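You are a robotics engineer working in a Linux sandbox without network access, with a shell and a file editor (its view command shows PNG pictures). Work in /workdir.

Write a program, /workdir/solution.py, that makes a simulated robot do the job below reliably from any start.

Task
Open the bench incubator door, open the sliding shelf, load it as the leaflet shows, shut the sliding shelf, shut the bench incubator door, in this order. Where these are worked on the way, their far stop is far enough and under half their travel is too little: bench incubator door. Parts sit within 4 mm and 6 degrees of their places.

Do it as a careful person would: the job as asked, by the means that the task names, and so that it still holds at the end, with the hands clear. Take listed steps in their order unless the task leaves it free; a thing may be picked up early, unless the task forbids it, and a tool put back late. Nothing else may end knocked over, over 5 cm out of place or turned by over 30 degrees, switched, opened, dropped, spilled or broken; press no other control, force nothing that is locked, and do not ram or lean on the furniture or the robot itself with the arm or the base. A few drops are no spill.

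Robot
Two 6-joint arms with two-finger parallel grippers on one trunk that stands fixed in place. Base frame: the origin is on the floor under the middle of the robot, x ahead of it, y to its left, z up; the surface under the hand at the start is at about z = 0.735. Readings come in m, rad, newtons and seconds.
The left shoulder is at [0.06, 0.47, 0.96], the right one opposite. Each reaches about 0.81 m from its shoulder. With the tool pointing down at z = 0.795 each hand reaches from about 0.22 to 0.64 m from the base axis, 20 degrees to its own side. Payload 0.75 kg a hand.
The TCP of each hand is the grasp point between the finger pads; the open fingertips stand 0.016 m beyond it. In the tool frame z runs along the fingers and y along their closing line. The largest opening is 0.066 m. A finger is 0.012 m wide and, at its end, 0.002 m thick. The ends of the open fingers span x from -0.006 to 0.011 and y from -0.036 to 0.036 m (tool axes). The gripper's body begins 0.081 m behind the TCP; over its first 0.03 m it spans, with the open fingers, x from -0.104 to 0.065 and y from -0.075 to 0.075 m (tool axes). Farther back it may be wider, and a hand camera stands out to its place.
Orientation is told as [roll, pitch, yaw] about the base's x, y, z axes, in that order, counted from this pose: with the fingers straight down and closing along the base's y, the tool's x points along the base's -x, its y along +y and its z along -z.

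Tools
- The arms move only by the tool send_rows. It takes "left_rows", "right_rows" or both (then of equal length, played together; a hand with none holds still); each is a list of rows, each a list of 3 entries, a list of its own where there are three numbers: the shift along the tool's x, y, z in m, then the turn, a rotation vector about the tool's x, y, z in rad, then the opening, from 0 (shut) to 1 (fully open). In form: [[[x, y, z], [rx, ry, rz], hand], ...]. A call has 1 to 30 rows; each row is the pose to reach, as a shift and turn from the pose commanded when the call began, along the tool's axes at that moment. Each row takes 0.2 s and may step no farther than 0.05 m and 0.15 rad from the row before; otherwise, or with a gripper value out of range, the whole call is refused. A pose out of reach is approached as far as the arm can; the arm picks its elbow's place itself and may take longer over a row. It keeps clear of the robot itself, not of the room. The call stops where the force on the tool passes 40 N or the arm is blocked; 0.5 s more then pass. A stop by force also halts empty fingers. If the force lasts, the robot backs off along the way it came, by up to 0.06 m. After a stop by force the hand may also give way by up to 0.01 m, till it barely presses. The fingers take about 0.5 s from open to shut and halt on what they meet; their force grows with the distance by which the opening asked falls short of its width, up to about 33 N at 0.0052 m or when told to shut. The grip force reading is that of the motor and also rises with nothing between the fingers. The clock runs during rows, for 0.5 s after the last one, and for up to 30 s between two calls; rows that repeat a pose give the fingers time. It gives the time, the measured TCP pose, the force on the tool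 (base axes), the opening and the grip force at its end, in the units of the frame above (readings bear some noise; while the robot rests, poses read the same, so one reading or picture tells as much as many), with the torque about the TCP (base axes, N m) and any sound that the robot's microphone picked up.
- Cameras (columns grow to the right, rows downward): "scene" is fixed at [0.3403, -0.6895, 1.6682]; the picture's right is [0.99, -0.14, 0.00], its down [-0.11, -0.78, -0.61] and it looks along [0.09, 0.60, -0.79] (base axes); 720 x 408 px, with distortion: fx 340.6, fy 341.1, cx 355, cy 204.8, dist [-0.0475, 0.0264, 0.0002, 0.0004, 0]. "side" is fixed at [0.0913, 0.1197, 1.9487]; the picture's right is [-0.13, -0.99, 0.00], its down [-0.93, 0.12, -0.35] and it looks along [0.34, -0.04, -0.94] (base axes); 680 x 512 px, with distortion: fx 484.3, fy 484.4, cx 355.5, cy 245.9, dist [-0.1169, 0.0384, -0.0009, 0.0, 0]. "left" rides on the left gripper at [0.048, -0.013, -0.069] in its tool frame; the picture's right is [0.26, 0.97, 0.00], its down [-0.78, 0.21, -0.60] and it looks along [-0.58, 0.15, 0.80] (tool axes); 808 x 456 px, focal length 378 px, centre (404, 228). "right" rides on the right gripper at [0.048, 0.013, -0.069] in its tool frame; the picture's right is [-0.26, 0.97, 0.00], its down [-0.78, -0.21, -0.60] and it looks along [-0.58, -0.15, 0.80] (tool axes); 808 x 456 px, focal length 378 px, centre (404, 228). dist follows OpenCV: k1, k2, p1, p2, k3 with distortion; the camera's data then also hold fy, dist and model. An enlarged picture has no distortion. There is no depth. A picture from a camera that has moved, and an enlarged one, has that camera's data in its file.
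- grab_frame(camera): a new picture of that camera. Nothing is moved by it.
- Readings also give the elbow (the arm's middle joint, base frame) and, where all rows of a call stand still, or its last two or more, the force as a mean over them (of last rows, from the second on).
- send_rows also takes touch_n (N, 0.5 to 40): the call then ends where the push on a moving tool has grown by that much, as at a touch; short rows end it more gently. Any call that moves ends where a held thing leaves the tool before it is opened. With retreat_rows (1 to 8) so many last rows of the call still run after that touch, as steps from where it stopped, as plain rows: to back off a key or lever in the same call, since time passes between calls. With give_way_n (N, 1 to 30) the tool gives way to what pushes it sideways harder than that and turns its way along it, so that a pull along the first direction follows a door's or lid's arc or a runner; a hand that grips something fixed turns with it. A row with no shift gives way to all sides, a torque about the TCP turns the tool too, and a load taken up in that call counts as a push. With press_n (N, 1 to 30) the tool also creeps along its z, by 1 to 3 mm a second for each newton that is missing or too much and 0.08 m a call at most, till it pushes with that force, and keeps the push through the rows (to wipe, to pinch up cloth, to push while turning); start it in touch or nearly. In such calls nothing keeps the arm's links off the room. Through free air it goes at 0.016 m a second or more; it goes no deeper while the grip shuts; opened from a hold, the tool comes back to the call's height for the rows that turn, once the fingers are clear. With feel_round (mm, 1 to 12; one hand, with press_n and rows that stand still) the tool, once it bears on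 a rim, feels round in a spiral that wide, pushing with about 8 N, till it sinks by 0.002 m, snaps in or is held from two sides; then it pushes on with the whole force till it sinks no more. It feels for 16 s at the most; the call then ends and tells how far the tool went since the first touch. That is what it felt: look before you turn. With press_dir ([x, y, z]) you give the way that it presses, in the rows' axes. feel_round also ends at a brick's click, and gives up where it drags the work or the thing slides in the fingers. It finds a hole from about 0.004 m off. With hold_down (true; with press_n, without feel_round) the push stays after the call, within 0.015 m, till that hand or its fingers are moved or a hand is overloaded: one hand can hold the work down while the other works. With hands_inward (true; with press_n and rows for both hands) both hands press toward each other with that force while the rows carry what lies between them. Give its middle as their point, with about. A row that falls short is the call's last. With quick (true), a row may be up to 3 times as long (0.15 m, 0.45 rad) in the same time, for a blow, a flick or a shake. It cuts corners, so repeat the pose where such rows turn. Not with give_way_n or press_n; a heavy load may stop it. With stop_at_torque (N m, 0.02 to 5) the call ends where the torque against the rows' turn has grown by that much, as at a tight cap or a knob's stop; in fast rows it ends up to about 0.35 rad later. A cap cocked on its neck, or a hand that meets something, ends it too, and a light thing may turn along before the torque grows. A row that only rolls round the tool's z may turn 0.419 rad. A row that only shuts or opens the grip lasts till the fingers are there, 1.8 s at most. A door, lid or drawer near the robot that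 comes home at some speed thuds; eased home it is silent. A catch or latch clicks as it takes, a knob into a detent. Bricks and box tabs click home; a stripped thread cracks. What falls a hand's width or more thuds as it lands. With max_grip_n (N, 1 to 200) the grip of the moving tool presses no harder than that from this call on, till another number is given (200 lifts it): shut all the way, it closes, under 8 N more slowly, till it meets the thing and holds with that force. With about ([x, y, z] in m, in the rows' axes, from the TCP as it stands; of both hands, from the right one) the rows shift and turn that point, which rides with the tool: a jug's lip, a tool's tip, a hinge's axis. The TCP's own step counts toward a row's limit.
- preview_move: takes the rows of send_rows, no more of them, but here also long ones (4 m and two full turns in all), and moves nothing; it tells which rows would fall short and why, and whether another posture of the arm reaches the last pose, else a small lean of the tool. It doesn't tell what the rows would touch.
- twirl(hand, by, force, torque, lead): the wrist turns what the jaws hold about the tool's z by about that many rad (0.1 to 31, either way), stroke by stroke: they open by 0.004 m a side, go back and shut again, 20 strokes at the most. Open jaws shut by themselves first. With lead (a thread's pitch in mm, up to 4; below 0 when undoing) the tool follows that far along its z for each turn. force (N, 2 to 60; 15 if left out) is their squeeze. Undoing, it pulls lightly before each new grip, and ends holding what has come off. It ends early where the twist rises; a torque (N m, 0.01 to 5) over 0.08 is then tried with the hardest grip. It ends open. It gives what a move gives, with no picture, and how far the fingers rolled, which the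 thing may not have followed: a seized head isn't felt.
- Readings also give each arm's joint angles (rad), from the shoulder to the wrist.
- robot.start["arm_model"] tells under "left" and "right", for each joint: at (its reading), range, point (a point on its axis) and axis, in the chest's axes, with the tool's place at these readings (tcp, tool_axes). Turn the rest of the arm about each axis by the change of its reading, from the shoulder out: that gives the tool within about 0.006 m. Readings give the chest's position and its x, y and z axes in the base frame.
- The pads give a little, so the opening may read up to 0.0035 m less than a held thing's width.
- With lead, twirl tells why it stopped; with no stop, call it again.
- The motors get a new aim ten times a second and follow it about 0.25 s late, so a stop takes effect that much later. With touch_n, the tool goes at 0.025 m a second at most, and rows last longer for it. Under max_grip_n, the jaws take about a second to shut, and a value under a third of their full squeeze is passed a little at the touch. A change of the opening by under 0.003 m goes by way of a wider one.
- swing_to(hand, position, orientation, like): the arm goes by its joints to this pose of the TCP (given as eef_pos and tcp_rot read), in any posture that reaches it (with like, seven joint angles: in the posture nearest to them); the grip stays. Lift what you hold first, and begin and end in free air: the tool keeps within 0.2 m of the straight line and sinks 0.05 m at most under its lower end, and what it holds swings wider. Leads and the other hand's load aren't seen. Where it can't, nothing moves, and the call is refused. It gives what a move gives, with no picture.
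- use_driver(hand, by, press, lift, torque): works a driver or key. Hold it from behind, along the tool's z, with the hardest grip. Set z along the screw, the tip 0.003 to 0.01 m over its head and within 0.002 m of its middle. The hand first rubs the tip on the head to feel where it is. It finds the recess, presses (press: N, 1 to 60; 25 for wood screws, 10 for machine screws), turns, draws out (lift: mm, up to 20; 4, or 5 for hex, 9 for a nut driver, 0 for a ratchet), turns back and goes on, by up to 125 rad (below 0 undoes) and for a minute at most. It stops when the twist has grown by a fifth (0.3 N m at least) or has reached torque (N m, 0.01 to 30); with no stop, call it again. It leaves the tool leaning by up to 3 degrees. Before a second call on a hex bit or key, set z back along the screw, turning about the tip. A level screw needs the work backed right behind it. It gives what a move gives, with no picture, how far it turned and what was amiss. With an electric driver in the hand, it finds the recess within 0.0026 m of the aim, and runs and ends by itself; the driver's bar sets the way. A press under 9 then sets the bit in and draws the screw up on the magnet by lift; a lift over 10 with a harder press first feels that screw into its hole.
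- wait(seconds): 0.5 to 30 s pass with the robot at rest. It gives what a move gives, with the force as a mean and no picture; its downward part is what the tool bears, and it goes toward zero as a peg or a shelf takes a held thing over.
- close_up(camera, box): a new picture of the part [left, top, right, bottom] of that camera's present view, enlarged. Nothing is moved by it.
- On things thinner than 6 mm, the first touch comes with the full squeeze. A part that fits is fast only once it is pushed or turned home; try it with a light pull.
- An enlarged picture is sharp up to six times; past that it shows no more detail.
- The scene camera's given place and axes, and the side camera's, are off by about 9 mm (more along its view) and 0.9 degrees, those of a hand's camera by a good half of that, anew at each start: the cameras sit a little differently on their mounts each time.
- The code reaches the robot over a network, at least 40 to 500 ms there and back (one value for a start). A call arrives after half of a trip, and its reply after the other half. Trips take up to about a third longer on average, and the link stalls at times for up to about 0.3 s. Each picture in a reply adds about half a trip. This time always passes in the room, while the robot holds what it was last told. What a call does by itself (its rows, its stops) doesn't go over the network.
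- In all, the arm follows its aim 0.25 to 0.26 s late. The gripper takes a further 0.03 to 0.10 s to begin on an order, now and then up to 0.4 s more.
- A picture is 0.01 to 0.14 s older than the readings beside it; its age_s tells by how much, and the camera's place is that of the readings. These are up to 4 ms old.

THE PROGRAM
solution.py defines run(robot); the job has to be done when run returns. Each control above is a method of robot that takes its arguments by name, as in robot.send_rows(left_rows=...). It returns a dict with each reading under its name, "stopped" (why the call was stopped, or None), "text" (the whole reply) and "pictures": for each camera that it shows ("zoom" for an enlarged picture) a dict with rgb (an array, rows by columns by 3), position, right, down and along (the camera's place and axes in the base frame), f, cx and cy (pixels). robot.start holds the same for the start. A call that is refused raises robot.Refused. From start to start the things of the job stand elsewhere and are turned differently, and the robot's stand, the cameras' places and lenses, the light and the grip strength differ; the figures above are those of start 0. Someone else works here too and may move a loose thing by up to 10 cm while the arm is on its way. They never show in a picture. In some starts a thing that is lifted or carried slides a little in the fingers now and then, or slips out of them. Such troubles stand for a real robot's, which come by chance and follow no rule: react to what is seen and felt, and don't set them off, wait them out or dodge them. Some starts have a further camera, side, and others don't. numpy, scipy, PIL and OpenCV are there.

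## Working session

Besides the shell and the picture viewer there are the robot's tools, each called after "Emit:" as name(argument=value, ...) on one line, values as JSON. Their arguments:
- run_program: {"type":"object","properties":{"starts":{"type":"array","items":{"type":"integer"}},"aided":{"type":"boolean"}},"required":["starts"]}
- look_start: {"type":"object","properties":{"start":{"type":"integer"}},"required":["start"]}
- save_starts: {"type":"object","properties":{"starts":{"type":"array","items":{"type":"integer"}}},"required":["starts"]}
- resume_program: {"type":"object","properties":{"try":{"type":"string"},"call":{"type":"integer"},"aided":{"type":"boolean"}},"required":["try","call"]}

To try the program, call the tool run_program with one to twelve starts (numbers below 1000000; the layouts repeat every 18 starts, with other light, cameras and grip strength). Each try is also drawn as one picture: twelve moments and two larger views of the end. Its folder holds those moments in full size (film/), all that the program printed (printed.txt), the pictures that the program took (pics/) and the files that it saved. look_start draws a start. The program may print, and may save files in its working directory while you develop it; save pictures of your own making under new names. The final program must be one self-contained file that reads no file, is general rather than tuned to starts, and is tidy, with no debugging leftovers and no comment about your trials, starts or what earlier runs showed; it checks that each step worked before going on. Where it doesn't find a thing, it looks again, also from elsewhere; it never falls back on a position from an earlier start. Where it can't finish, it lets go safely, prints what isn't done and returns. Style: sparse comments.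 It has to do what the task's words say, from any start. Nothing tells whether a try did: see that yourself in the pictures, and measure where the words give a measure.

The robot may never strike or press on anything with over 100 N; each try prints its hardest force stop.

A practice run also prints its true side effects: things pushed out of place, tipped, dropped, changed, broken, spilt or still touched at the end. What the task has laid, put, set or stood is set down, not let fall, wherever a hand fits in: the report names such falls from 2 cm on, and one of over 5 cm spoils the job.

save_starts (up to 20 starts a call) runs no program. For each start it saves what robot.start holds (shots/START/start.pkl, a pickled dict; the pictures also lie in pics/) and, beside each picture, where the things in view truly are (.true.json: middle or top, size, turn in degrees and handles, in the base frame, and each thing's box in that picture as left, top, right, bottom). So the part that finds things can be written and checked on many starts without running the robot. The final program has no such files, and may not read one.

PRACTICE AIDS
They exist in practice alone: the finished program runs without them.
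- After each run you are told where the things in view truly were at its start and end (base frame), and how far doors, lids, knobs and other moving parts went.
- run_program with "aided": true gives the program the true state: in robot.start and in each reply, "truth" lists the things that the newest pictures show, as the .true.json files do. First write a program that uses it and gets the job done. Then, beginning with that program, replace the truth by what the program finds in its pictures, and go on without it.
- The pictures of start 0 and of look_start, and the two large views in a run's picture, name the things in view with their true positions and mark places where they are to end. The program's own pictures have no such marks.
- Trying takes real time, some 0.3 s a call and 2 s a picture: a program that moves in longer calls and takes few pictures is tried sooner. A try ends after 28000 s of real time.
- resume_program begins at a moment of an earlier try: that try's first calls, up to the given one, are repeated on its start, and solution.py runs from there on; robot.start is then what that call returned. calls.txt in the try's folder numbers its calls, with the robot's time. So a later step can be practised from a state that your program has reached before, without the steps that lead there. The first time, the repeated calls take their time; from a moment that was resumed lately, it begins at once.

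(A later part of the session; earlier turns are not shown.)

```bash
cd /workdir && cat src/h_hand.py src/e_scene.py
```

```text
# ---------------------------------------------------------------- handling

HOVER = 0.006
GAZES = np.array([about(2, yaw) @ about(1, lean) @ about(0, roll) @ DOWN for yaw in np.arange(16) * np.pi / 8
                  for lean in (-0.7, -0.35, 0, 0.3, 0.6) for roll in (-0.35, 0, 0.35)])


class Hand(Arm):
    """An arm that knows the bench and handles the things on it."""

    def __init__(self, link, name):
        super().__init__(link, name)
        self.rest = flat(0.27, self.side * 0.45, 1.05) @ pose(DOWN)
        self.bench = self.other = self.thing = self.held = self.grasp = None

    @property
    def load(self):
        return carry(self.held, self.thing.kind.solid) if self.thing else join()

    @property
    def width(self):
        return self.grasp.width if self.thing else self.opening

    @property
    def world(self):
        return self.bench.solids(self.thing)

    def park(self):
        if norm((self.tool - self.rest)[:3, 3]) > 0.02:
            self.travel(self.rest)

    def travel(self, tool):
        if tool is not self.rest:
            self.other.park()
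        self.trim = np.zeros(6)
        up, pace = (self.held[:3, 2], 0.03) if self.thing else (None, 0.04)
        for leg in Roadmap(self, [self.aimed, self.angles(tool)], self.width, self.world, self.load, up).legs():
            self.follow(leg[1:], pace)

    def clear_of(self, tool, length):
        return way_out(self, tool, self.width, self.world, length, self.load)

    def back_off(self, length):
        self.line(self.clear_of(self.forward(self.aimed), length), 0.012)

    def views(self, points, without=None, distances=(0.17, 0.22, 0.28)):
        """Pictures of these points, each from another side."""
        sight = carry(self.mount, np.outer(distances, unit(np.array([0, -0.3, 1]))))
        tools = np.concatenate([pose(GAZES, points.mean(0) - GAZES @ reach) for reach in sight])
        tools = tools[hazard(self, tools, SPAN, self.world, roomy=0.03) < 1]
        blockers, sights = self.bench.solids(without), (tools @ self.mount)[:, :3, 3] - points.mean(0)
        shown = np.array([copy.copy(self.open_shot).stand(tool).shows(points, blockers).mean() for tool in tools])
        merit = shown + 0.7 * unit(sights)[:, 2] - norm(sights) + RANDOM.normal(0, 0.02, len(tools))
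        while (shown > 0.15).any():
            effort = norm((self.angles(tools) - self.aimed) * LEVERS)
            best = np.argmax(merit - 0.4 * effort + (shown > 0.15) * 100)
            self.travel(tools[best])
            if self.opening < SPAN:
                self.grip(SPAN)
            yield self.watch()
            shown[best] = 0
            merit -= 0.5 * np.exp(-(norm(unit(sights) - unit(sights[best])) / 0.4) ** 2)

    def watch(self):
        """Take a picture, and note which of the things that it should show are gone."""
        shot = self.look()
        blockers = carry(shot.tool, self.load)
        for thing in self.bench.things:
            if thing is not self.thing and not thing.seated and not thing.lost:
                thing.lost = self.bench.misses(thing, shot, blockers)
        return shot

    def find_again(self, thing):
        """Look at a thing where it is believed to be."""
        for shot in itertools.islice(self.views(thing.points, thing), 3):
            if self.bench.refit(thing, [shot], 0.008):
                return shot
        thing.lost = True
        raise Retry(f"the {thing.kind.name} is not where it was")

    def reach(self, tool, tolerance=0.002):
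        self.line(tool, 0.012)
        for _ in range(3):
            dbg('      reach', (self.tool - tool)[:3, 3] * 1e3)  # DEV
            if norm((self.tool - tool)[:3, 3]) < tolerance:
                return
            self.correct()
        if norm((self.tool - tool)[:3, 3]) > 0.006:
            raise Retry(f"something is in the way of the {self.name} hand")

    def pick(self, thing, grasp):
        kind, shots = thing.kind, [self.find_again(thing)]
        world, hold = self.bench.solids(thing), grasp.tool
        thing.frame = thing.frame @ kind.turns[hold_costs(kind, [(self, grasp)], thing.frame, world).argmin()]
        self.opening = grasp.wide
        self.travel(self.clear_of(thing.frame @ hold, 0.035))
        shots.append(self.watch())
        if thing.lost:
            raise Retry(f"the {kind.name} has moved")
        self.bench.refit(thing, shots, 0.003)
        thing.lost = True
        self.reach(thing.frame @ hold)
        self.grip(0)
        dbg('    gripped', kind.name, self.gap, grasp.width)  # DEV
        if not grasp.holds(self.gap):
            self.grip(grasp.wide)
            raise Retry(f"the grip missed the {kind.name}")
        slip = inverse(self.tool) @ thing.frame @ hold
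        self.held = twist(np.r_[slip[:3, 3] * [1, 0, 1], rotvec(slip[:3, :3]) * [0, 1, 0]]) @ inverse(hold)
        self.thing, self.grasp, thing.lost = thing, grasp, False
        self.trim, self.aimed = np.zeros(6), self.q
        if self.bench.on_shelf(thing):
            self.line(shifted(self.tool, max(depth_of(kind, thing.frame, world) + 0.004, 0.02) * UP), 0.008)
        else:
            self.back_off(0.025)
        self.see_load()

    def see_load(self):
        """Measure how the thing lies between the fingers."""
        if not self.grasp.holds(self.gap):
            raise Retry(f"the {self.thing.kind.name} slipped out")
        shot, kind, play = self.watch(), self.thing.kind, self.grasp.play
        pads, guess = shot.tool @ self.grasp.pads, shot.tool @ self.held
        fit, slid = (kind.fit(guess, [shot], play * share, self.world, pads) for share in (0.25, 1))
        if slid.support > fit.support + 0.06:
            fit = slid
        if fit.support < GOOD_FIT:
            swung = best_fit(kind.fit(pads @ twist(play * [0, 0, 0, x, y, 0]) @ inverse(pads) @ guess,
                                      [shot], play, self.world, pads) for x in (-3, 0, 3) for y in (-3, -1.5, 0, 1.5, 3))
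            fit = swung if swung.support > GOOD_FIT + 0.1 and swung.count > 0.7 * fit.count else fit
        dbg('    load', self.thing.kind.name, round(fit.support, 2), fit.count, fit.change * 1e3, self.gap, off(self.thing.kind, fit.frame))  # DEV
        if fit.support > GOOD_FIT:
            self.held = inverse(shot.tool) @ fit.frame

    def suited(self, frames):
        """That one of the frames, in any of the load's equal turns, which gives the hand most room."""
        frames = (frames[..., None, :, :] @ self.thing.kind.turns).reshape(-1, 4, 4)
        costs = hazard(self, frames @ inverse(self.held), self.grasp.ajar, self.world)
        return frames[np.argmin(costs + 10 * norm((frames - self.tool)[:, :3, 3]))]

    def bring(self, frame, height):
        """Carry the load to where a short straight move leads to this height above a frame."""
        near = self.clear_of(self.holding_at(frame, height), 0.025)
        self.back_off(0.02)
        self.travel(near)
        self.see_load()

    def holding_at(self, frame, lift=0.0):
        tool = shifted(frame @ inverse(self.held), lift * UP)
        q = self.angles(tool)
        if not self.allows(q, 0.06) or clearance(arm_solids(self, q[None], self.width), self.world)[0] < -0.002:
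            raise Retry(f"the hand has no room to set the {self.thing.kind.name} down as it is held")
        return tool

    def above(self, frame):
        return (self.tool - frame @ inverse(self.held))[2, 3]

    def set_down(self, frames):
        frame = self.suited(frames)
        height = depth_of(self.thing.kind, frame, self.world) + 0.002
        self.bring(frame, height)
        self.line(self.holding_at(frame, height), 0.008)
        for press in (0.001, 0.003):
            self.line(self.holding_at(frame, -press), 0.005)
            if self.above(frame) < 0.001:
                break
        dbg('    down', self.above(frame) * 1e3)  # DEV
        if self.above(frame) > 0.011:
            raise Retry(f"the {self.thing.kind.name} met something on its way down")
        self.release(self.grasp.wide, 0.035)

    def highest(self, frame, held):
        """How far the load is above a frame, with what it has given way in the fingers since it was held so."""
        self.see_load()
        rise = carry(self.tool @ (self.held - held), self.thing.kind.solid)[..., 2].max()
        dbg('    highest', (self.tool @ held - frame)[:3, 3] * 1e3, rise * 1e3)  # DEV
        return (self.tool - frame @ inverse(held))[2, 3] + rise

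    def insert(self, middle, depth):
        """Lower the load, which is just above its seat, between guides of this depth."""
        mouth = max(depth - 0.003, 0.6 * depth)
        for x, y in ((0, 0), (0, 0), (-1, 0), (1, 0), (0, 1), (0, -1)):
            frame = flat(0.0014 * x, 0.0014 * y) @ middle
            self.reach(self.holding_at(frame, depth + HOVER), 0.003)
            self.see_load()
            if norm(rotvec((inverse(self.tool) @ self.holding_at(frame))[:3, :3])) > 0.03:
                self.reach(self.holding_at(frame, depth + HOVER), 0.003)
            held = self.held
            self.aim(self.holding_at(frame, depth - 0.001), held[:3, 3])
            self.dip(self.holding_at(frame, max(depth - 0.01, -0.002))[2, 3])
            height = self.highest(frame, held)
            if height > mouth and depth < 0.0073:
                self.stir()
                height = self.highest(frame, held)
            if 0.0025 < height < mouth:
                self.line(self.holding_at(frame, -0.002), 0.008)
                height = self.highest(frame, held)
            if height < min(mouth, 0.004 + 0.1 * depth):
                return self.release(self.grasp.ajar, 0.035 + depth)
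        raise Retry(f"the {self.thing.kind.name} does not go into its place")

    def release(self, opening, length):
        self.relax()
        if self.thing:
            self.thing.frame, self.thing = self.tool @ self.held, None
        self.grip(opening)
        self.back_off(length)

    def recover(self):
        """Get clear after a mishap, and set down what is still in the hand."""
        self.trim = np.zeros(6)
        self.relax()
        if self.thing and not self.grasp.holds(self.gap):
            self.thing.lost = True
            self.release(self.grasp.ajar, 0.03)
        elif self.thing:
            self.back_off(0.03)
            self.see_load()
            self.set_down(free_spots(self.thing.kind, self.world))
        elif clearance(arm_solids(self, self.q[None], self.width), self.world)[0] < ROOMY:
            self.back_off(0.035)

    def let_go(self):
        """Lower the load where it is, till something bears it, and release it."""
        if self.thing:
            with contextlib.suppress(Retry):
                while (self.tool - self.forward(self.aimed))[2, 3] < 0.005:
                    self.line(shifted(self.forward(self.aimed), -0.004 * UP))
            self.release(self.grasp.ajar, 0.04)


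# ---------------------------------------------------------------- what is on the bench

TABLE = 0.735
TRAY_HEIGHT = 0.024
LIGHT, PINK, ORANGE, YELLOW = np.array([(0.6, 0.6, 0.6), (1.4, -1, -0.4), (1, 0, -1), (0.5, 0.5, -1)])
BLUE = -ORANGE


class Nest:
    """Four corner guides on the shelf, in mm."""

    def __init__(self, x, y, length, width, arm, height, tint):
        self.frame, self.height = flat(x / 1000, y / 1000), height / 1000
        shape = np.array([(0, 0), (0, -arm), (2.3, -arm), (2.3, 2.3), (-arm, 2.3), (-arm, 0)]) + [length / 2, width / 2]
        corners = [(shape * [i, j] + [x, y], i * j) for i in (1, -1) for j in (1, -1)]
        self.edges = tinted(tint, *[prism(corner[::way], 0, height) for corner, way in corners])
        self.solid = join(*[block(*corner[[k, 3]].T, (0, height)) for corner, _ in corners for k in (1, 5)])


NESTS = {"pan": Nest(64.2, -52.6, 53, 133, 16, 7.5, -LIGHT), "logger": Nest(74.5, 89, 33, 53, 10, 7, -LIGHT),
         "carrier": Nest(-17.7, 89, 131, 89, 16, 6, -LIGHT), "orange": Nest(-20, -12.7, 75.3, 53.3, 10, 60.5, ORANGE),
         "blue": Nest(-20, -99, 75.3, 53.3, 10, 60.5, BLUE)}
WELLS = np.array([(42, 22.25, 6), (42, -22.25, 6), (-42, -22.25, 6), (-42, 22.25, 6)]) / 1000
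WELL_DEPTH = 0.0032

SHELF = join(block((-90, 92), (-138, 138), (-4, 0)), *[nest.solid for nest in NESTS.values()])
SHELF_HANDLE = block((-115, -91), (27, 35), (0, 37))
SHELF_EDGES = np.concatenate([nest.edges for nest in NESTS.values()])

FRONT = pose(np.array([[0, 0, -1], [-1, 0, 0], [0, 1, 0]]))
CABINET = join(block((0, 245), (-164, 164), (204, 239)), block((0, 245), (-164, 164), (0, 79)),
               block((0, 245), (146, 164), (0, 239)), block((0, 245), (-164, -146), (0, 239)),
               block((225, 245), (-164, 164), (0, 239)), block((-10, 4), (-177, -163), (65, 207)))
CABINET_EDGES = moved(FRONT, tinted(-LIGHT, outline(rectangle(52, 16.2, 65.1, 224.1), 0.4),
                                    outline(rectangle(52, 16.2, 123.4, 224.1), 0.4),
                                    outline(rectangle(322, 21.5, 0, 222), 0.4, 6)))
DOOR = block((-14, 1), (8.5, 335), (65, 206))
DOOR_HANDLE = block((-53, -14), (303, 317), (100, 192))
DOOR_EDGES = tinted(LIGHT, outline(rectangle(14.6, 326.2, -6.8, 171.6), 206.6, 4))
GROUND = join(block((-200, 182), (-900, 900), (0, 838)), block((200, 1000), (-900, 900), (0, 1000 * TABLE)))
ROOM = join(block((-600, 500), (640, 900), (0, 900)), block((10, 300), (195, 640), (0, 85)),
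            block((70, 300), (195, 640), (0, 285)))


class Grasp:
    """A hold with the pads, bite above their tips, at (x, y, z) of a thing (mm).

    A held thing can slide, swing about the closing line and, by give, turn about the other two axes.
    """

    def __init__(self, width, x, z, pitch, flip=0, yaw=0.0, roll=0.0, y=0.0, bite=5, slack=14, cost=0.0,
                 give=(0.01, 0.01)):
        self.pads = flat(PAD, 0, TIP - bite / 1000) @ pose(DOWN @ about(2, flip * np.pi) @ about(1, -pitch))
        self.tool = pose(about(2, yaw) @ about(0, roll), np.array([x, y, z]) / 1000) @ inverse(self.pads)
        self.play = np.array([0.006, 0.001, 0.006, give[0], 0.17, give[1]])
        self.width, self.ajar, self.wide = np.array([width, width + 4, width + slack]) / 1000
        self.cost = cost + 2 * pitch ** 2 + 2 * roll ** 2 + abs(x) / 20
        self.args = (width, x, round(z), pitch, flip, round(yaw, 1), roll)  # DEV

    def holds(self, gap):
        return max(self.width - 0.005, self.width / 2) < gap < self.width + 0.003


class Kind:
    """A sort of thing. Its mark is the patch by which it is spotted: tint, outline and place (mm)."""

    def __init__(self, name, tint, mark, mark_at, edges, solid, turns, grasps, raised=0.0):
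        self.name, self.tint, self.mark, self.mark_at = name, tint, mark, np.array(mark_at) / 1000
        self.edges, self.solid, self.grasps = np.concatenate(edges), join(*solid), grasps
        self.turns = flat(yaw=np.arange(turns) * 2 * np.pi / turns)
        self.round, self.raised = turns > 2, raised

    def fit(self, guess, shots, spread, blockers, basis=None):
        """The best fit near a guess, whichever way round the thing's print lies."""
        turns = self.turns[:1] if self.round else self.turns
        blockers = blockers if self.round else join(blockers, carry(guess, self.solid[1:]))
        return best_fit(Fit(moved(half, self.edges), guess, shots, spread, blockers, basis) for half in turns)


def flask(name, tint):
    cap = moved(pose(about(1, -np.pi / 2), (0, 0, 0.0147)), prism(circle(10.4, count=24), 43, 58.5, step=1.5))
    liquid = prism(rectangle(67.3, 44.1), 1.6, 6.4)
    grasps = [Grasp(50, x, z, pitch, flip, cost=z / 6 - 2)
              for x in (-10, 0, 8) for z in (14, 20) for pitch in LEANS for flip in (0, 1)]
    grasps += [Grasp(21, -51, 14.7, pitch, flip, roll=roll, bite=4.5, slack=8, cost=15 + 60 * flip, give=(0.12, 0.02))
               for pitch in (0, -0.2, -0.35, -0.45, -0.55, -0.7) for roll in (0, -0.3, -0.45, -0.55, -0.65)
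               for flip in (0, 1)]
    return Kind(name + " flask", tint, rectangle(25.9, 39.8), (15, 0, 26.3),
                [tinted(tint, outline(rectangle(25.9, 39.8, 15), 26.3, 1.5), cap),
                 tinted(PINK, liquid[liquid[:, 0, 0] < -0.01])],
                [block((-36, 36), (-25, 25), (0, 26)), block((-59, -36), (-10.5, 10.5), (4, 25.5))],
                1, grasps, raised=TRAY_HEIGHT)


def wick():
    """The outline of the pan's white wick. Seen at a slant, its near side is bounded by the rim."""
    own, rim = outline(rectangle(120.5, 41), 19.4), outline(rectangle(125, 45), 23.5)
    own[:, 3], own[:, 4, 0] = unit(2 * own[:, 3] - UP), True
    rim[:, 2] = rim[:, 3] = unit(2 * rim[:, 3] - UP)
    return tinted(LIGHT, own, rim)


LEANS = (-0.75, -0.5, -0.25, 0, 0.25, 0.5, 0.75)
FLASKS = {"orange": flask("orange", ORANGE), "blue": flask("blue", BLUE)}
LOGGER = Kind("logger", YELLOW + LIGHT / 3, rectangle(49, 29), (0, 0, 17),
              [tinted(YELLOW + LIGHT / 3, prism(rectangle(50, 30), 0, 20, 3.5, 1.5)),
               tinted(-YELLOW, outline(rectangle(38.2, 16.3, 0, 4.5), 20, 1.5))],
              [block((-25, 25), (-15, 15), (0, 20))], 2,
              [Grasp(width, 0, z, pitch, yaw=yaw, cost=z / 6 - 2) for width, yaw in ((30, 0), (50, np.pi / 2))
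               for z in (12, 15) for pitch in LEANS + (-0.62, 0.62)])
PAN = Kind("pan", LIGHT / 2, rectangle(123, 43), (0, 0, 20), [wick()], [block((-65, 65), (-25, 25), (0, 24))], 2,
           [Grasp(50, x, 12, pitch) for x in (-30, 0, 30) for pitch in LEANS])
PAN_PINCH = Grasp(2.4, 64, 24.2, 0.52, 1, np.pi / 2, y=-12, give=(0.12, 0.1))
PAN_WAY = np.array([flat(-0.012, 0.089), flat(0.029, 0.1, 0, 0.3), flat(0.07, 0.06, 0, 0.38)]) @ flat(yaw=np.pi / 2)
CARRIER = Kind("carrier", -LIGHT / 2, rectangle(128, 86), (0, 0, 4),
               [tinted(-LIGHT, outline(rectangle(128, 86), 4))],
               [block((-64, 64), (-43, 43), (0, 4)), block((-3, 3), (-19, 19), (0, 34))], 2,
               [Grasp(6, 0, 20, pitch, yaw=np.pi / 2) for pitch in LEANS]
               + [Grasp(38, 0, 20, pitch, cost=25) for pitch in LEANS])
DISH = Kind("dish", PINK + LIGHT / 3, circle(18.3), (0, 0, 7),
            [tinted(PINK, outline(circle(16.9, count=60), 4.5)), tinted(LIGHT, prism(circle(19.25), 4.5, 12))],
            [block((-19.3, 19.3), (-8, 8), (0, 12), flat(yaw=k * np.pi / 4)) for k in range(4)], 24,
            [Grasp(38.5, 0, 10 + 3 * abs(pitch), pitch) for pitch in (-0.45, -0.3, -0.15, 0, 0.15, 0.3, 0.45)])
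STOCK = {PAN: 1, CARRIER: 1, LOGGER: 1, DISH: 4, FLASKS["orange"]: 3, FLASKS["blue"]: 3}
```

```bash
cd /workdir && cat src/a_arm.py src/b_solid.py
```

```text
"""Load a bench incubator as its leaflet shows, with two soft arms and their hand cameras."""
import contextlib
import copy
import itertools

import cv2
import numpy as np
from scipy import ndimage, sparse
from scipy.sparse.csgraph import dijkstra
from scipy.spatial.transform import Rotation

DOWN = np.diag([-1.0, 1.0, -1.0])
UP = np.array([0, 0, 1.0])
SPAN = 0.066
TIP = 0.0164
PAD = 0.0033
WRIST = np.array([0, 0, 0, 1, 1, 1])
RANDOM = np.random.default_rng(0)


class Retry(Exception):
    """A step went wrong in a way that a fresh attempt can mend."""


# ---------------------------------------------------------------- geometry

def turn(vector):
    return cv2.Rodrigues(np.asarray(vector, float).reshape(3, 1))[0]


def rotvec(matrix):
    return Rotation.from_matrix(matrix).as_rotvec()


def about(axis, angles):
    angles = np.asarray(angles, float)
    i, j = (axis + 1) % 3, (axis + 2) % 3
    out = np.zeros(angles.shape + (3, 3))
    out[..., axis, axis] = 1
    out[..., i, i] = out[..., j, j] = np.cos(angles)
    out[..., j, i] = np.sin(angles)
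    out[..., i, j] = -np.sin(angles)
    return out


def pose(rotation, place=(0, 0, 0)):
    out = np.zeros(np.shape(rotation)[:-2] + (4, 4))
    out[..., :3, :3], out[..., :3, 3], out[..., 3, 3] = rotation, place, 1
    return out


def flat(x=0.0, y=0.0, z=0.0, yaw=0.0):
    return pose(about(2, yaw), (x, y, z))


def twist(six):
    return pose(turn(six[3:]), six[:3])


def inverse(frame):
    return np.linalg.inv(frame)


def carry(frame, points):
    return np.asarray(points, float) @ frame[:3, :3].T + frame[:3, 3]


def yaw_of(frame):
    return np.arctan2(frame[1, 0], frame[0, 0])


def wrap(angle, period=2 * np.pi):
    return (angle + period / 2) % period - period / 2


def norm(vectors):
    return np.linalg.norm(vectors, axis=-1)


def unit(vectors):
    return vectors / (norm(vectors)[..., None] + 1e-12)


def between(first, last, count):
    spin = rotvec(last[:3, :3] @ first[:3, :3].T)
    return np.array([pose(turn(spin * t) @ first[:3, :3], first[:3, 3] * (1 - t) + last[:3, 3] * t)
                     for t in np.linspace(0, 1, count)])


# ---------------------------------------------------------------- arms

class Link:
    """The robot together with its latest readings."""

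    def __init__(self, robot):
        self.robot = robot
        self.readings = robot.start

    def call(self, name, **arguments):
        try:
            reply = getattr(self.robot, name)(**arguments)
        except self.robot.Refused as refusal:
            raise Retry(f"{name} was refused: {refusal}") from None
        if "time_s" in reply:
            self.readings = reply
        return reply


class Arm:
    """One arm, steered in true joint angles: the readings plus the calibrated offsets."""

    def __init__(self, link, name):
        self.link, self.name = link, name
        self.side = 1 if name == "left" else -1
        start = link.robot.start
        model = start["arm_model"][name]
        points = np.array(model["point"])
        upper = points[3] - points[1]
        self.shoulder = points[1] + start["chest position"]
        self.upper, self.fore = norm(upper), norm(points[5] - points[3])
        self.hand = norm(model["tcp"] - points[5])
        self.crook = np.arccos(upper[2] / self.upper) - model["at"][1]
        self.limits = np.array(model["range"])[[0, 1, 3, 4, 5, 6]] + [0.17, -0.17]
        self.offsets = np.zeros(6)
        self.mount = self.given_mount = inverse(self.read_pose()) @ given_camera(start["pictures"][name])
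        self.ordered = self.open_shot = None
        self.opening = SPAN
        self.heading = np.zeros(6)
        self.trim = np.zeros(6)
        self.aimed = self.q

    def frames(self, q):
        """Tool pose, a point on each joint's axis, and the axes."""
        q = np.asarray(q, float)
        waist = about(2, q[..., 0])
        fore = waist @ about(1, q[..., 1] + q[..., 2])
        rolled = fore @ about(2, q[..., 3])
        tool = rolled @ about(1, q[..., 4]) @ about(2, q[..., 5])
        elbow = self.shoulder + self.upper * (waist @ about(1, q[..., 1] + self.crook))[..., 2]
        wrist = elbow + self.fore * fore[..., 2]
        shoulder = np.broadcast_to(self.shoulder, elbow.shape)
        points = np.stack([shoulder, shoulder, elbow, wrist, wrist, wrist], -2)
        axes = np.stack([waist[..., 2], waist[..., 1], waist[..., 1],
                         fore[..., 2], rolled[..., 1], tool[..., 2]], -2)
        return pose(tool, wrist + self.hand * tool[..., 2]), points, axes

    def forward(self, q):
        return self.frames(q)[0]

    def angles(self, tool):
        tool = np.asarray(tool)
        reach = tool[..., :3, 3] - self.hand * tool[..., :3, 2] - self.shoulder
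        cosine = (norm(reach) ** 2 - self.upper ** 2 - self.fore ** 2) / (2 * self.upper * self.fore)
        bend = np.arccos(np.clip(cosine, -1, 1))
        waist = np.arctan2(reach[..., 1], reach[..., 0])
        lean = (np.arctan2(norm(reach[..., :2]), reach[..., 2])
                - np.arctan2(self.fore * np.sin(bend), self.upper + self.fore * np.cos(bend)))
        rest = np.swapaxes(about(2, waist) @ about(1, lean + bend), -1, -2) @ tool[..., :3, :3]
        return np.stack([waist, lean - self.crook, bend + self.crook,
                         np.arctan2(rest[..., 1, 2], rest[..., 0, 2]),
                         np.arccos(np.clip(rest[..., 2, 2], -1, 1)),
                         np.arctan2(rest[..., 2, 1], -rest[..., 2, 0])], -1)

    def allows(self, q, slack=0.0):
        inside = (q > self.limits[:, 0] - slack) & (q < self.limits[:, 1] + slack)
        return inside.all(-1) & (q[..., 2] - self.crook > 0.52 - slack) & (q[..., 4] > 0.3 - slack)

    def read_pose(self):
        readings = self.link.readings
        rotation = Rotation.from_euler("xyz", readings[self.name + "_tcp_rot"]).as_matrix() @ DOWN
        return pose(rotation, readings[self.name + "_eef_pos"])

    @property
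    def q(self):
        return self.angles(self.read_pose()) + self.offsets

    @property
    def tool(self):
        return self.forward(self.q)

    @property
    def gap(self):
        return self.link.readings[self.name + "_opening"]

    def order_for(self, q, heading):
        """The pose to command so that sag and friction leave the joints at q."""
        tool, points, axes = self.frames(q)
        weights = ((2, 7.8, (points[1] + points[2]) / 2), (3, 8.8, (points[2] + points[3]) / 2),
                   (5, 8.8, carry(tool, [-0.01, 0, -0.11])))
        torque = np.zeros(6)
        for joints, weight, place in weights:
            torque[:joints] += (axes * np.cross(place - points, [0, 0, -weight])).sum(1)[:joints]
        sag = torque * [0, 0.003, 0.0022, 0.011, 0, 0]
        friction = np.abs(torque) * [0, 0.0016, 0, 0, 0, 0] + [0.0037, 0.008, 0.009, 0.0027, 0.004, 0.0035]
        return self.forward(q - self.offsets - sag + friction * heading + self.trim)

    def resync(self):
        """Make the commanded pose known again, where the arm stands."""
        self.heading, self.trim, self.aimed = np.zeros(6), np.zeros(6), self.q
        order = self.order_for(self.q, self.heading)
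        angles = Rotation.from_matrix(order[:3, :3] @ DOWN).as_euler("xyz")
        self.ordered = self.read_pose()
        self.link.call("swing_to", hand=self.name, position=order[:3, 3].tolist(), orientation=angles.tolist())
        self.ordered = order

    def play(self, path, **options):
        """Send one row for each set of joint angles."""
        if self.ordered is None:
            self.resync()
        orders, last = [self.ordered], self.aimed
        for q in path:
            self.heading = np.clip(self.heading + (q - last) / 0.0005, -1, 1)
            order, last = self.order_for(q, self.heading), q
            step = inverse(orders[-1]) @ order
            count = int(max(norm(step[:3, 3]) / 0.048, norm(rotvec(step[:3, :3])) / 0.145))
            orders.extend(between(orders[-1], order, count + 2)[1:])
        self.aimed = last
        for first in range(1, len(orders), 30):
            self.send(orders[first:first + 30], **options)

    def send(self, orders, **options):
        steps = inverse(self.ordered) @ np.array(orders)
        rows = [[step[:3, 3].tolist(), rotvec(step[:3, :3]).tolist(), self.opening / SPAN] for step in steps]
        reply = self.link.call("send_rows", **{self.name + "_rows": rows}, **options)
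        self.ordered = None if reply["stopped"] else orders[-1]
        if reply["stopped"]:
            self.aimed = self.q
            raise Retry(f"the {self.name} arm was stopped: {reply['stopped']}")

    def follow(self, corners, pace=0.035, **options):
        """Go through joint angles, easing in and out; pace is the longest step of a row."""
        corners = np.vstack([self.aimed, corners])
        steps = np.diff(corners, axis=0)
        sizes = np.maximum(norm(steps * [0.5, 0.4, 0.3, 0.2, 0.2, 0]), 0.27 * np.abs(steps[:, 0] - steps[:, 5]))
        along = np.r_[0, np.cumsum(sizes + 1e-9)]
        for count in itertools.count(2):
            row = np.arange(count)
            speeds = np.minimum(pace, np.minimum(0.008 * (row + 1) ** 1.3, 0.0012 * (count - row) ** 2))
            if speeds.sum() >= along[-1]:
                break
        marks = np.cumsum(speeds) / speeds.sum() * along[-1]
        self.play(np.stack([np.interp(marks, along, joint) for joint in corners.T], 1), **options)

    def line(self, goal, pace=0.02, **options):
        self.follow(self.angles(between(self.forward(self.aimed), goal, 9)[1:]), pace, **options)

    def correct(self):
        """Push on with the joints that fell short, and bring back those that went too far."""
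        error = self.aimed - self.q
        turning = (error * self.heading < 0.9 * np.abs(error)) & (np.abs(error) > 0.004)
        self.heading = np.where(turning, np.sign(error), self.heading)
        self.trim += 0.7 * error.clip(-0.008, 0.008) * ~turning
        self.play([self.aimed] * 2)

    def relax(self):
        """Order the pose that the arm has, so that it stops pushing."""
        self.aimed, self.heading = self.q, np.zeros(6)
        self.play([self.aimed])

    def aim(self, goal, point):
        """Trim the wrist so that the shoulder alone takes a point of the hand to its place at goal.

        The heavy joints stick and slip, so they rest; a fading shake frees the light ones of friction.
        """
        self.aimed, self.heading = self.q, np.zeros(6)
        for done in range(9):
            q = self.q
            for _ in range(2):
                tool, points, axes = self.frames(q)
                here = carry(tool, point)
                effect = np.c_[np.cross(axes, here - points), 0.05 * axes[:, 2]].T * [0, 1, 0, 1, 1, 1]
                error = np.r_[carry(goal, point) - here, 0.05 * rotvec(goal[:3, :3] @ tool[:3, :3].T)[2]]
                q = q + np.linalg.solve(effect.T @ effect + 1e-4 * np.eye(6), effect.T @ error)
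            change = np.clip((q - self.q) * WRIST, -0.05, 0.05)
            dbg('      aim', effect @ change * 1e3, (q - self.q) * 1e3)  # DEV
            if done and norm((effect @ change)[[0, 1, 3]]) < 0.00035 + 0.00006 * done:
                break
            self.trim += (self.aimed - self.q) * (1 - 0.6 * WRIST)
            self.aimed = self.q + change
            self.send([self.order_for(self.aimed + WRIST * shake / 1000, self.heading)
                       for shake in (17, -17, 14, -13, 11, -10, 8, -6, 4, 0)])

    def dip(self, height):
        """Lower the hand to a height by the shoulder alone."""
        tool = self.forward(self.aimed)
        self.follow(self.aimed + np.eye(6)[1] * (tool[2, 3] - height) / norm((tool[:3, 3] - self.shoulder)[:2]), 0.003)

    def stir(self):
        """Feel for an opening: the wrist leads the fingertips out along a small spiral and back."""
        radii = np.r_[np.linspace(0.008, 0.021, 20), np.linspace(0.018, 0, 8)]
        self.send([self.order_for(self.aimed + radius * np.array([0, 0, 0, np.cos(row), np.sin(row), 0]), self.heading)
                   for row, radius in enumerate(radii)])

    def grip(self, opening, **options):
        if self.ordered is None:
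            self.resync()
        self.opening = float(np.clip(opening, 0, SPAN))
        self.send([self.ordered], **options)

    def look(self):
        shot = Shot(self, self.link.call("grab_frame", camera=self.name)["pictures"][self.name])
        if self.opening == SPAN:
            self.open_shot = shot
        return shot


def given_camera(picture):
    axes = np.stack([picture["right"], picture["down"], picture["along"]], 1)
    return pose(Rotation.from_matrix(axes).as_matrix(), picture["position"])


# ---------------------------------------------------------------- solids

CORNERS = np.array(list(itertools.product((-1, 1), repeat=3)), float)[:, ::-1]


def block(x, y, z, frame=np.eye(4)):
    """The eight corners of a box, from its limits in mm."""
    limits = np.array([x, y, z]) / 1000
    return carry(frame, limits.mean(1) + CORNERS * np.ptp(limits, axis=1) / 2)[None]


def loft(*sections):
    """Solids between rectangles (z, x from, x to, y from, y to) in mm."""
    rings = [[(x, y, z) for y in (y0, y1) for x in (x0, x1)] for z, x0, x1, y0, y1 in sections]
    return np.array([a + b for a, b in zip(rings, rings[1:])]) / 1000


def join(*solids):
    return np.concatenate([np.zeros((0, 8, 3)), *solids])


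FINGER = loft((16.4, -1.7, 8.5, 0, 2), (-52, -23, 30, 0, 25), (-75, -17, 24, 0, 25))
PALM = join(loft((-75, -20, 19, -75, 75), (-97.5, -27, 19, -75, 75)),
            loft((-97, -38, 14, -15, 15), (-133, -42, 18, -18, 18)),
            loft((-92, -106, -80, -21, 21), (-137, -106, -30, -21, 21)),
            loft((-68, 44, 62, -25, -3), (-91, 19, 65, -26, 0)))
WRIST_LINK = join(block((-15, 14), (-27, 27), (-12, 62)), block((-36, 12), (-17, 17), (10, 67)))
FOREARM = loft((15, -18, 18, -24, 24), (-70, -22, 22, -27, 27), (-330, -40, 40, -40, 40))


def fingers(gap):
    one = FINGER + [0, gap / 2, 0]
    return join(one, one * [1, -1, 1])


def arm_solids(arm, q, gap, load=join()):
    """The solids of hand, load and forearm for each row of q."""
    tool, points, axes = arm.frames(q)
    groups = [(tool, join(fingers(gap), PALM * [1, arm.side, 1], load))]
    for along, solid in ((axes[:, 5], WRIST_LINK), (axes[:, 3], FOREARM)):
        groups.append((pose(np.stack([np.cross(axes[:, 4], along), axes[:, 4], along], -1), points[:, 5]), solid))
    return np.concatenate([solids @ np.swapaxes(frames[:, None, :3, :3], -1, -2) + frames[:, None, None, :3, 3]
                           for frames, solids in groups], 1)


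def box_axes(boxes):
    edges = boxes[:, [1, 2, 4]] - boxes[:, :1]
    return boxes.mean(1), unit(edges), norm(edges) / 2


def clearance(solids, boxes, enough=0.02):
    """For each group of convex solids, its separation from the nearest box (below zero: overlap)."""
    result = np.full(len(solids), enough)
    low, high = solids.min(2), solids.max(2)
    close = np.ones(solids.shape[:2] + (len(boxes),), bool)
    for axis in range(3):
        close &= low[..., axis, None] < boxes[..., axis].max(1) + enough
        close &= high[..., axis, None] > boxes[..., axis].min(1) - enough
    middles, axes, halves = box_axes(boxes)
    pairs = np.argwhere(close)
    for first in range(0, len(pairs), 3000):
        group, part, box = pairs[first:first + 3000].T
        local = (solids[group, part] - middles[box, None]) @ np.swapaxes(axes[box], 1, 2)
        square = (np.maximum(local.min(1), -local.max(1)) - halves[box]).max(1)
        near = square < enough
        local, half = local[near], halves[box[near]]
        edges = local[:, [1, 2, 4, 5, 6, 7]] - local[:, [0, 0, 0, 1, 2, 3]]
        faces = np.cross(edges[:, [0, 0, 0, 1, 1]], edges[:, [1, 2, 5, 2, 5]])
        ways = unit(np.concatenate([faces, np.cross(edges[:, :, None], np.eye(3)).reshape(-1, 18, 3) + 1e-8], 1))
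        spans = local @ np.swapaxes(ways, 1, 2)
        apart = np.maximum(spans.min(1), -spans.max(1)) - (np.abs(ways) @ half[:, :, None])[..., 0]
        np.minimum.at(result, group[near], np.maximum(square[near], apart.max(1, initial=-1)))
    return result


def hidden(eye, points, boxes):
    """Which points have a box between them and the eye."""
    middles, axes, halves = box_axes(boxes)
    start = np.einsum("bij,bj->bi", axes, eye - middles)[:, None]
    rays = (points - eye) @ np.swapaxes(axes, 1, 2) + 1e-12
    reach = np.abs((halves[:, None] - 0.0003) / rays)
    enter, leave = (-start / rays - reach).max(2), (-start / rays + reach).min(2)
    return ((enter < leave) & (enter > 0) & (leave < 1)).any(0)
```

```bash
cd /workdir && cat src/c_vision.py src/f_find.py
```

```text
# ---------------------------------------------------------------- pictures

GLARE = 238
FINGER_OUTLINE = np.array([(-1.7, 0, 16.4), (8.5, 0, 16.4), (-23, 5, -52), (21.6, 32, -52), (-22, 40, -47)]) / 1000


class Shot:
    """A picture of a hand camera with the place it was taken from."""

    def __init__(self, arm, picture):
        self.arm, self.rgb, self.gap = arm, picture["rgb"], arm.gap
        self.focal, self.centre = picture["f"], np.array([picture["cx"], picture["cy"]]) - 0.5
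        self.given = given_camera(picture)
        self.given_mount = inverse(arm.read_pose()) @ self.given
        self.locate()

    def stand(self, tool):
        self.tool, self.camera = tool, tool @ self.arm.mount
        self.eye = self.camera[:3, 3]
        return self

    def locate(self):
        self.read = self.arm.angles(self.given @ inverse(self.arm.given_mount))
        self.stand(self.arm.forward(self.read + self.arm.offsets))
        self.free = np.zeros(self.rgb.shape[:2], np.uint8)
        self.free[3:-3, 3:-3] = 1
        for side in (1, -1):
            finger = (FINGER_OUTLINE + [0, self.gap / 2, 0]) * [1, side, 1]
            hull = cv2.convexHull(self.project(carry(self.tool, finger)).astype(np.int32))
            cv2.fillConvexPoly(self.free, hull, 0)
            cv2.polylines(self.free, [hull], True, 0, 9)

    def project(self, points):
        local = (points - self.eye) @ self.camera[:3, :3]
        return local[..., :2] / np.maximum(local[..., 2:], 0.002) * self.focal + self.centre

    def rays(self, pixels):
        return unit(np.c_[(pixels - self.centre) / self.focal, np.ones(len(pixels))])

    def on_level(self, pixels, height):
        rays = self.rays(pixels) @ self.camera[:3, :3].T
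        return self.eye + rays * (height - self.eye[2]) / np.minimum(rays[:, 2:], -0.01)

    def shows(self, points, blockers=join()):
        pixels = np.clip(self.project(points), 0, np.array(self.free.shape[::-1]) - 1).astype(int)
        seen = self.free[pixels[:, 1], pixels[:, 0]] > 0
        seen[seen] = ~hidden(self.eye, points[seen], blockers)
        return seen

    def colours(self, pixels):
        pixels = pixels.astype(np.float32)
        return cv2.remap(self.rgb, pixels[..., 0], pixels[..., 1], cv2.INTER_LINEAR,
                         borderMode=cv2.BORDER_REPLICATE).astype(np.float32)


def edge(first, last, one, other, rim=True, radius=0.0, step=3.0):
    """Samples along an edge (mm): point, tangent, both faces' normals, (silhouette only, rounding), tint."""
    first, last = np.array(first, float), np.array(last, float)
    count = max(1, round(norm(last - first) / step))
    points = first + (last - first) * (np.arange(count)[:, None] + 0.5) / count
    return np.array([[point / 1000, unit(last - first), one, other, (rim, radius / 1000, 0), (0, 0, 0)]
                     for point in points])


def tinted(tint, *edges):
    """Edges whose inside differs from their outside in this direction of colour."""
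    edges = np.concatenate(edges)
    edges[:, 5] = tint
    return edges


def prism(corners, low, high, radius=0.0, step=3.0, lid=False):
    """Edges of an upright prism. Only its silhouette counts, and with lid its whole top outline."""
    corners = np.array(corners, float)
    sides = unit(np.roll(corners, -1, 0) - corners)
    normals = np.c_[sides[:, 1], -sides[:, 0], np.zeros(len(corners))]
    mitres = (normals + np.roll(normals, 1, 0))[:, :2]
    corners = corners - 2 * radius * mitres / norm(mitres)[:, None] ** 2
    low, high, parts = low + radius, high - radius, []
    for a, b, normal, before in zip(corners, np.roll(corners, -1, 0), normals, np.roll(normals, 1, 0)):
        parts.append(edge([*a, high], [*b, high], (0, 0, 1), normal, not lid, radius, step))
        if high > low:
            parts.append(edge([*a, low], [*b, low], (0, 0, -1), normal, True, radius, step))
            parts.append(edge([*a, low], [*a, high], normal, before, True, radius, step))
    return np.concatenate(parts)


def outline(corners, height, step=3.0):
    return prism(corners, height, height, step=step, lid=True)


def rectangle(length, width, x=0.0, y=0.0):
    return np.array([(-1, -1), (1, -1), (1, 1), (-1, 1)]) * [length / 2, width / 2] + [x, y]


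def circle(radius, x=0.0, y=0.0, count=36):
    angles = np.arange(count) * 2 * np.pi / count
    return np.c_[np.cos(angles), np.sin(angles)] * radius / np.cos(np.pi / count) + [x, y]


def moved(frame, edges):
    out = edges.copy()
    out[:, :4] = edges[:, :4] @ frame[:3, :3].T
    out[:, 0] += frame[:3, 3]
    return out


def trace(edges, shots, basis, reach, blockers):
    """Contrast across each visible edge sample, and how the sample moves as the basis frame is twisted."""
    steps = np.arange(-reach - 1, reach + 2)
    profiles, effects = [np.zeros((0, 2 * reach + 1))], [np.zeros((0, 6))]
    for shot in shots:
        facing = (edges[:, 2:4] * (shot.eye - edges[:, :1])).sum(2) > 0
        seen = edges[np.where(edges[:, 4, 0] > 0, facing[:, 0] != facing[:, 1], facing.any(1))]
        seen = seen[shot.shows(seen[:, 0], blockers)]
        sight = unit(seen[:, 0] - shot.eye)
        across = np.cross(seen[:, 1], sight)
        seen, across = seen[norm(across) > 0.3], unit(across[norm(across) > 0.3])
        if not len(seen):
            continue
        across *= np.where((across * (seen[:, 2] * seen[:, 4, :1] + seen[:, 3])).sum(1, keepdims=True) < 0, -1, 1)
        points = seen[:, 0] + across * seen[:, 4, 1:2]
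        pixels = shot.project(points)
        along = unit(shot.project(points + 1e-4 * seen[:, 1]) - pixels)
        normal = along[:, ::-1] * [1, -1]
        scale = ((shot.project(points + 1e-4 * across) - pixels) * normal).sum(1, keepdims=True) / 1e-4
        line = pixels[:, None] + (normal * np.sign(scale))[:, None] * steps[:, None]
        strip = sum(shot.colours(line + along[:, None] * aside) for aside in (-2, -1, 0, 1, 2)) / 5
        change = strip[:, :-2] - strip[:, 2:]
        contrast = np.where(seen[:, 5:].any(2), (change * seen[:, 5:]).sum(2).clip(0), norm(change))
        effect = np.abs(scale) * np.c_[across @ basis[:3, :3], np.cross(points - basis[:3, 3], across) @ basis[:3, :3]]
        glaring = strip[:, reach - 3:reach + 6].min((1, 2)) > GLARE
        kept = ~glaring | (np.arange(len(seen)) % 4 == 0) | (reach > 5)
        profiles.append(contrast[kept])
        effects.append(effect[kept])
    return np.concatenate(profiles), np.concatenate(effects)


def nearest_peaks(profiles, expected, width):
    """For each profile, the place of the clearest peak near the expected one, and its weight."""
    before, here, after = profiles[:, :-2], profiles[:, 1:-1], profiles[:, 2:]
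    places = np.arange(here.shape[1]) - here.shape[1] // 2 + (after - before) / np.maximum(
        2 * (2 * here - before - after), 1e-6)
    weights = ((here >= before) & (here > after)) * here ** 2 / (here ** 2 + 12 ** 2)
    weights = weights / (1 + ((places - expected[:, None]) / width) ** 2) ** 2
    best = (np.arange(len(here)), weights.argmax(1))
    return np.where(weights[best] > 0, places[best], 0), weights[best]


class Fit:
    """The pose near a guess at which a model's edges match the pictures.

    spread gives how far off the guess may be (three shifts, three turns) in the axes of basis.
    """

    def __init__(self, edges, guess, shots, spread, blockers=join(), basis=None):
        self.frame, self.basis = guess, guess if basis is None else basis
        self.spread, self.change = np.array(spread, float) + 1e-7, np.zeros(6)
        profiles, effects = trace(moved(guess, edges), shots, self.basis, 36, blockers)
        self.count, self.support = len(effects), 0.0
        if self.count < 12:
            return
        self.shift(self.search(profiles, effects))
        for widths in ((2.5, 2, 1.5), (1.5, 1.2, 1.2)):
            profiles, effects = trace(moved(self.frame, edges), shots, self.basis, 5, blockers)
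            step, prior = np.zeros(6), np.diag(9 / self.spread ** 2)
            for width in widths:
                places, weights = nearest_peaks(profiles, effects @ step, width)
                self.firmness = effects.T * weights @ effects
                self.pull = effects.T * weights @ places
                step = np.linalg.solve(self.firmness + prior, self.pull - prior @ self.change)
            self.pull -= self.firmness @ step
            self.shift(step)
        self.count, mean = len(weights), weights.sum() / (len(weights) + 5)
        sides = np.c_[effects[:, :2], -effects[:, :2]].argmax(1)
        by_side = (np.bincount(sides, weights, 4) + 5 * mean) / (np.bincount(sides, minlength=4) + 5)
        self.support = np.sqrt(mean * min(mean, 2 * by_side.min()))

    def shift(self, step):
        after = self.basis @ twist(step)
        self.frame, self.basis = after @ inverse(self.basis) @ self.frame, after
        self.change += step

    def search(self, profiles, effects):
        random = np.random.default_rng(0)
        some = random.permutation(len(effects))[:350]
        profiles, effects = profiles[some], effects[some].astype(np.float32)
        crests = (profiles >= ndimage.maximum_filter1d(profiles, 3)) * profiles / (profiles + 30) * (profiles > 8)
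        places = np.arange(crests.shape[1])
        best = np.zeros((1, 6))
        for size, width, count in ((1, 2.5, 3000), (0.25, 1.6, 1500), (0.08, 1.0, 800)):
            smooth = np.max([np.roll(crests, k, 1) * np.exp(-(k / width) ** 2 / 2) for k in range(-6, 7)], 0)
            smooth[:, [0, -1]] = 0.15
            trials = best[np.arange(count) % len(best)] + random.uniform(-size, size, (count, 6)) * self.spread
            trials = np.vstack([best, trials]).astype(np.float32)
            index = np.clip(trials @ effects.T + (len(places) / 2), 0, places[-1]).astype(np.int32)
            scores = smooth[np.arange(len(effects)), index].mean(1)
            scores *= 1 - 0.03 * ((trials / self.spread) ** 2).mean(1)
            best = trials[np.argsort(-scores)[:12]]
        return best[0].astype(float)


def best_fit(fits):
    return max(fits, key=lambda fit: fit.support)


# ---------------------------------------------------------------- finding things

CELL = 0.002
GOOD_FIT, POOR_FIT = 0.33, 0.2
AREA = np.array([(0.18, -0.7), (0.76, 0.72)])


def likeness(shot, tint):
    """How much of a tint each pixel has, against the picture's own grey."""
    rgb = cv2.blur(shot.rgb, (3, 3)).astype(np.float32) + 20
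    return np.log(rgb) @ np.float32(tint) * 2.5


def slopes(shots, tint, low, size, height, blockers):
    """A map, at one height, of how the likeness to a tint changes, averaged over the pictures."""
    total, views = np.zeros((2, *size), np.float32), np.full(size, 0.15, np.float32)
    for shot in shots:
        first, last = (np.clip((shot.eye[:2] + reach - low) / CELL, 0, size).astype(int) for reach in (-0.3, 0.3))
        if min(last - first) < 8:
            continue
        window = np.s_[first[0]:last[0], first[1]:last[1]]
        points = np.dstack([*(np.mgrid[window] * CELL + low[:, None, None]), np.full(last - first, height)])
        coarse = points[2::4, 2::4]
        seen = shot.shows(coarse.reshape(-1, 3), blockers).reshape(coarse.shape[:2]).astype(np.float32)
        seen = cv2.resize(seen, points.shape[1::-1]) > 0.99
        weight = seen * unit(shot.eye - points)[..., 2] ** 2
        pixels = shot.project(points).astype(np.float32)
        level = cv2.remap(likeness(shot, tint), pixels[..., 0], pixels[..., 1], cv2.INTER_LINEAR)
        slope = np.array(np.gradient(cv2.GaussianBlur(level, (0, 0), 0.8)))
        total[(..., *window)] += weight * slope / (np.hypot(*slope) + 0.15)
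        views[window] += weight
    return total / views


def spot(kind, shots, floor, blockers, area=AREA, most=3):
    """Fits of the likeliest things of a kind that stand at the height of floor."""
    size = ((area[1] - area[0]) / CELL).astype(int)
    field = slopes(shots, kind.tint, area[0], size, floor + kind.mark_at[2], blockers)
    yaws, scores = np.arange(1 if kind.round else 30) * np.pi / 30, []
    for yaw in yaws:
        shape = np.zeros((91, 91), np.uint8)
        corners = kind.mark @ about(2, yaw)[:2, :2].T / (1000 * CELL) + 45
        cv2.fillPoly(shape, [np.round(corners[:, ::-1] * 16).astype(np.int32)], 255, cv2.LINE_AA, 4)
        pattern = np.array(np.gradient(shape.astype(np.float32)))
        pattern /= np.hypot(*pattern).sum()
        scores.append(sum(cv2.filter2D(field[k], -1, pattern[k], borderType=cv2.BORDER_CONSTANT) for k in (0, 1)))
    best, fits = np.max(scores, 0), []
    for _ in range(most):
        i, j = np.unravel_index(best.argmax(), size)
        if best[i, j] < 0.12:
            break
        place = flat(*(area[0] + CELL * np.array([i, j])), floor, yaws[np.argmax([score[i, j] for score in scores])])
        spread = [0.005, 0.005, 0.005, 0, 0, 0 if kind.round else 0.12]
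        fit = max((Fit(kind.edges, place @ flat(yaw=yaw) @ flat(-kind.mark_at[0]), shots, spread, blockers)
                   for yaw in (0, np.pi)), key=lambda fit: fit.support * fit.count)
        fit.score = best[i, j]
        fits.append(fit)
        cv2.circle(best, (int(j), int(i)), 15, 0, -1)
    return fits


def find_cabinet(shots):
    """The incubator's frame, by way of its two red displays."""
    digits = [np.zeros((0, 3))]
    for shot in shots:
        red, green, blue = cv2.split(shot.rgb.astype(np.float32))
        lit = (red > 90) & (red > 2.5 * np.maximum(green, blue)) & (cv2.blur(green, (9, 9)) < 60)
        digits.append(shot.on_level(np.argwhere(lit)[:, ::-1], TABLE + 0.224))
    digits = np.concatenate(digits)[:, :2]
    digits = digits[((digits > AREA[0]) & (digits < AREA[1])).all(1)]
    if len(digits) < 30:
        return None
    some = digits[::1 + len(digits) // 500]
    crowd = (np.abs(some[:, None] - some) < [0.02, 0.065]).all(2)
    x, y = np.percentile(some[crowd[crowd.sum(1).argmax()]], [10, 90], axis=0).mean(0)
    fit = best_fit(Fit(CABINET_EDGES, flat(x, y + 0.094 + shift, TABLE), shots, [0.015, 0.015, 0.006, 0, 0, 0.06])
                   for shift in (-0.02, 0, 0.02))
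    dbg('cabinet', len(digits), x, y + 0.094, fit.support, fit.count, fit.frame[:3, 3] * 1e3, np.degrees(yaw_of(fit.frame)))  # DEV
    return fit.frame if fit.support > 0.3 else None
```

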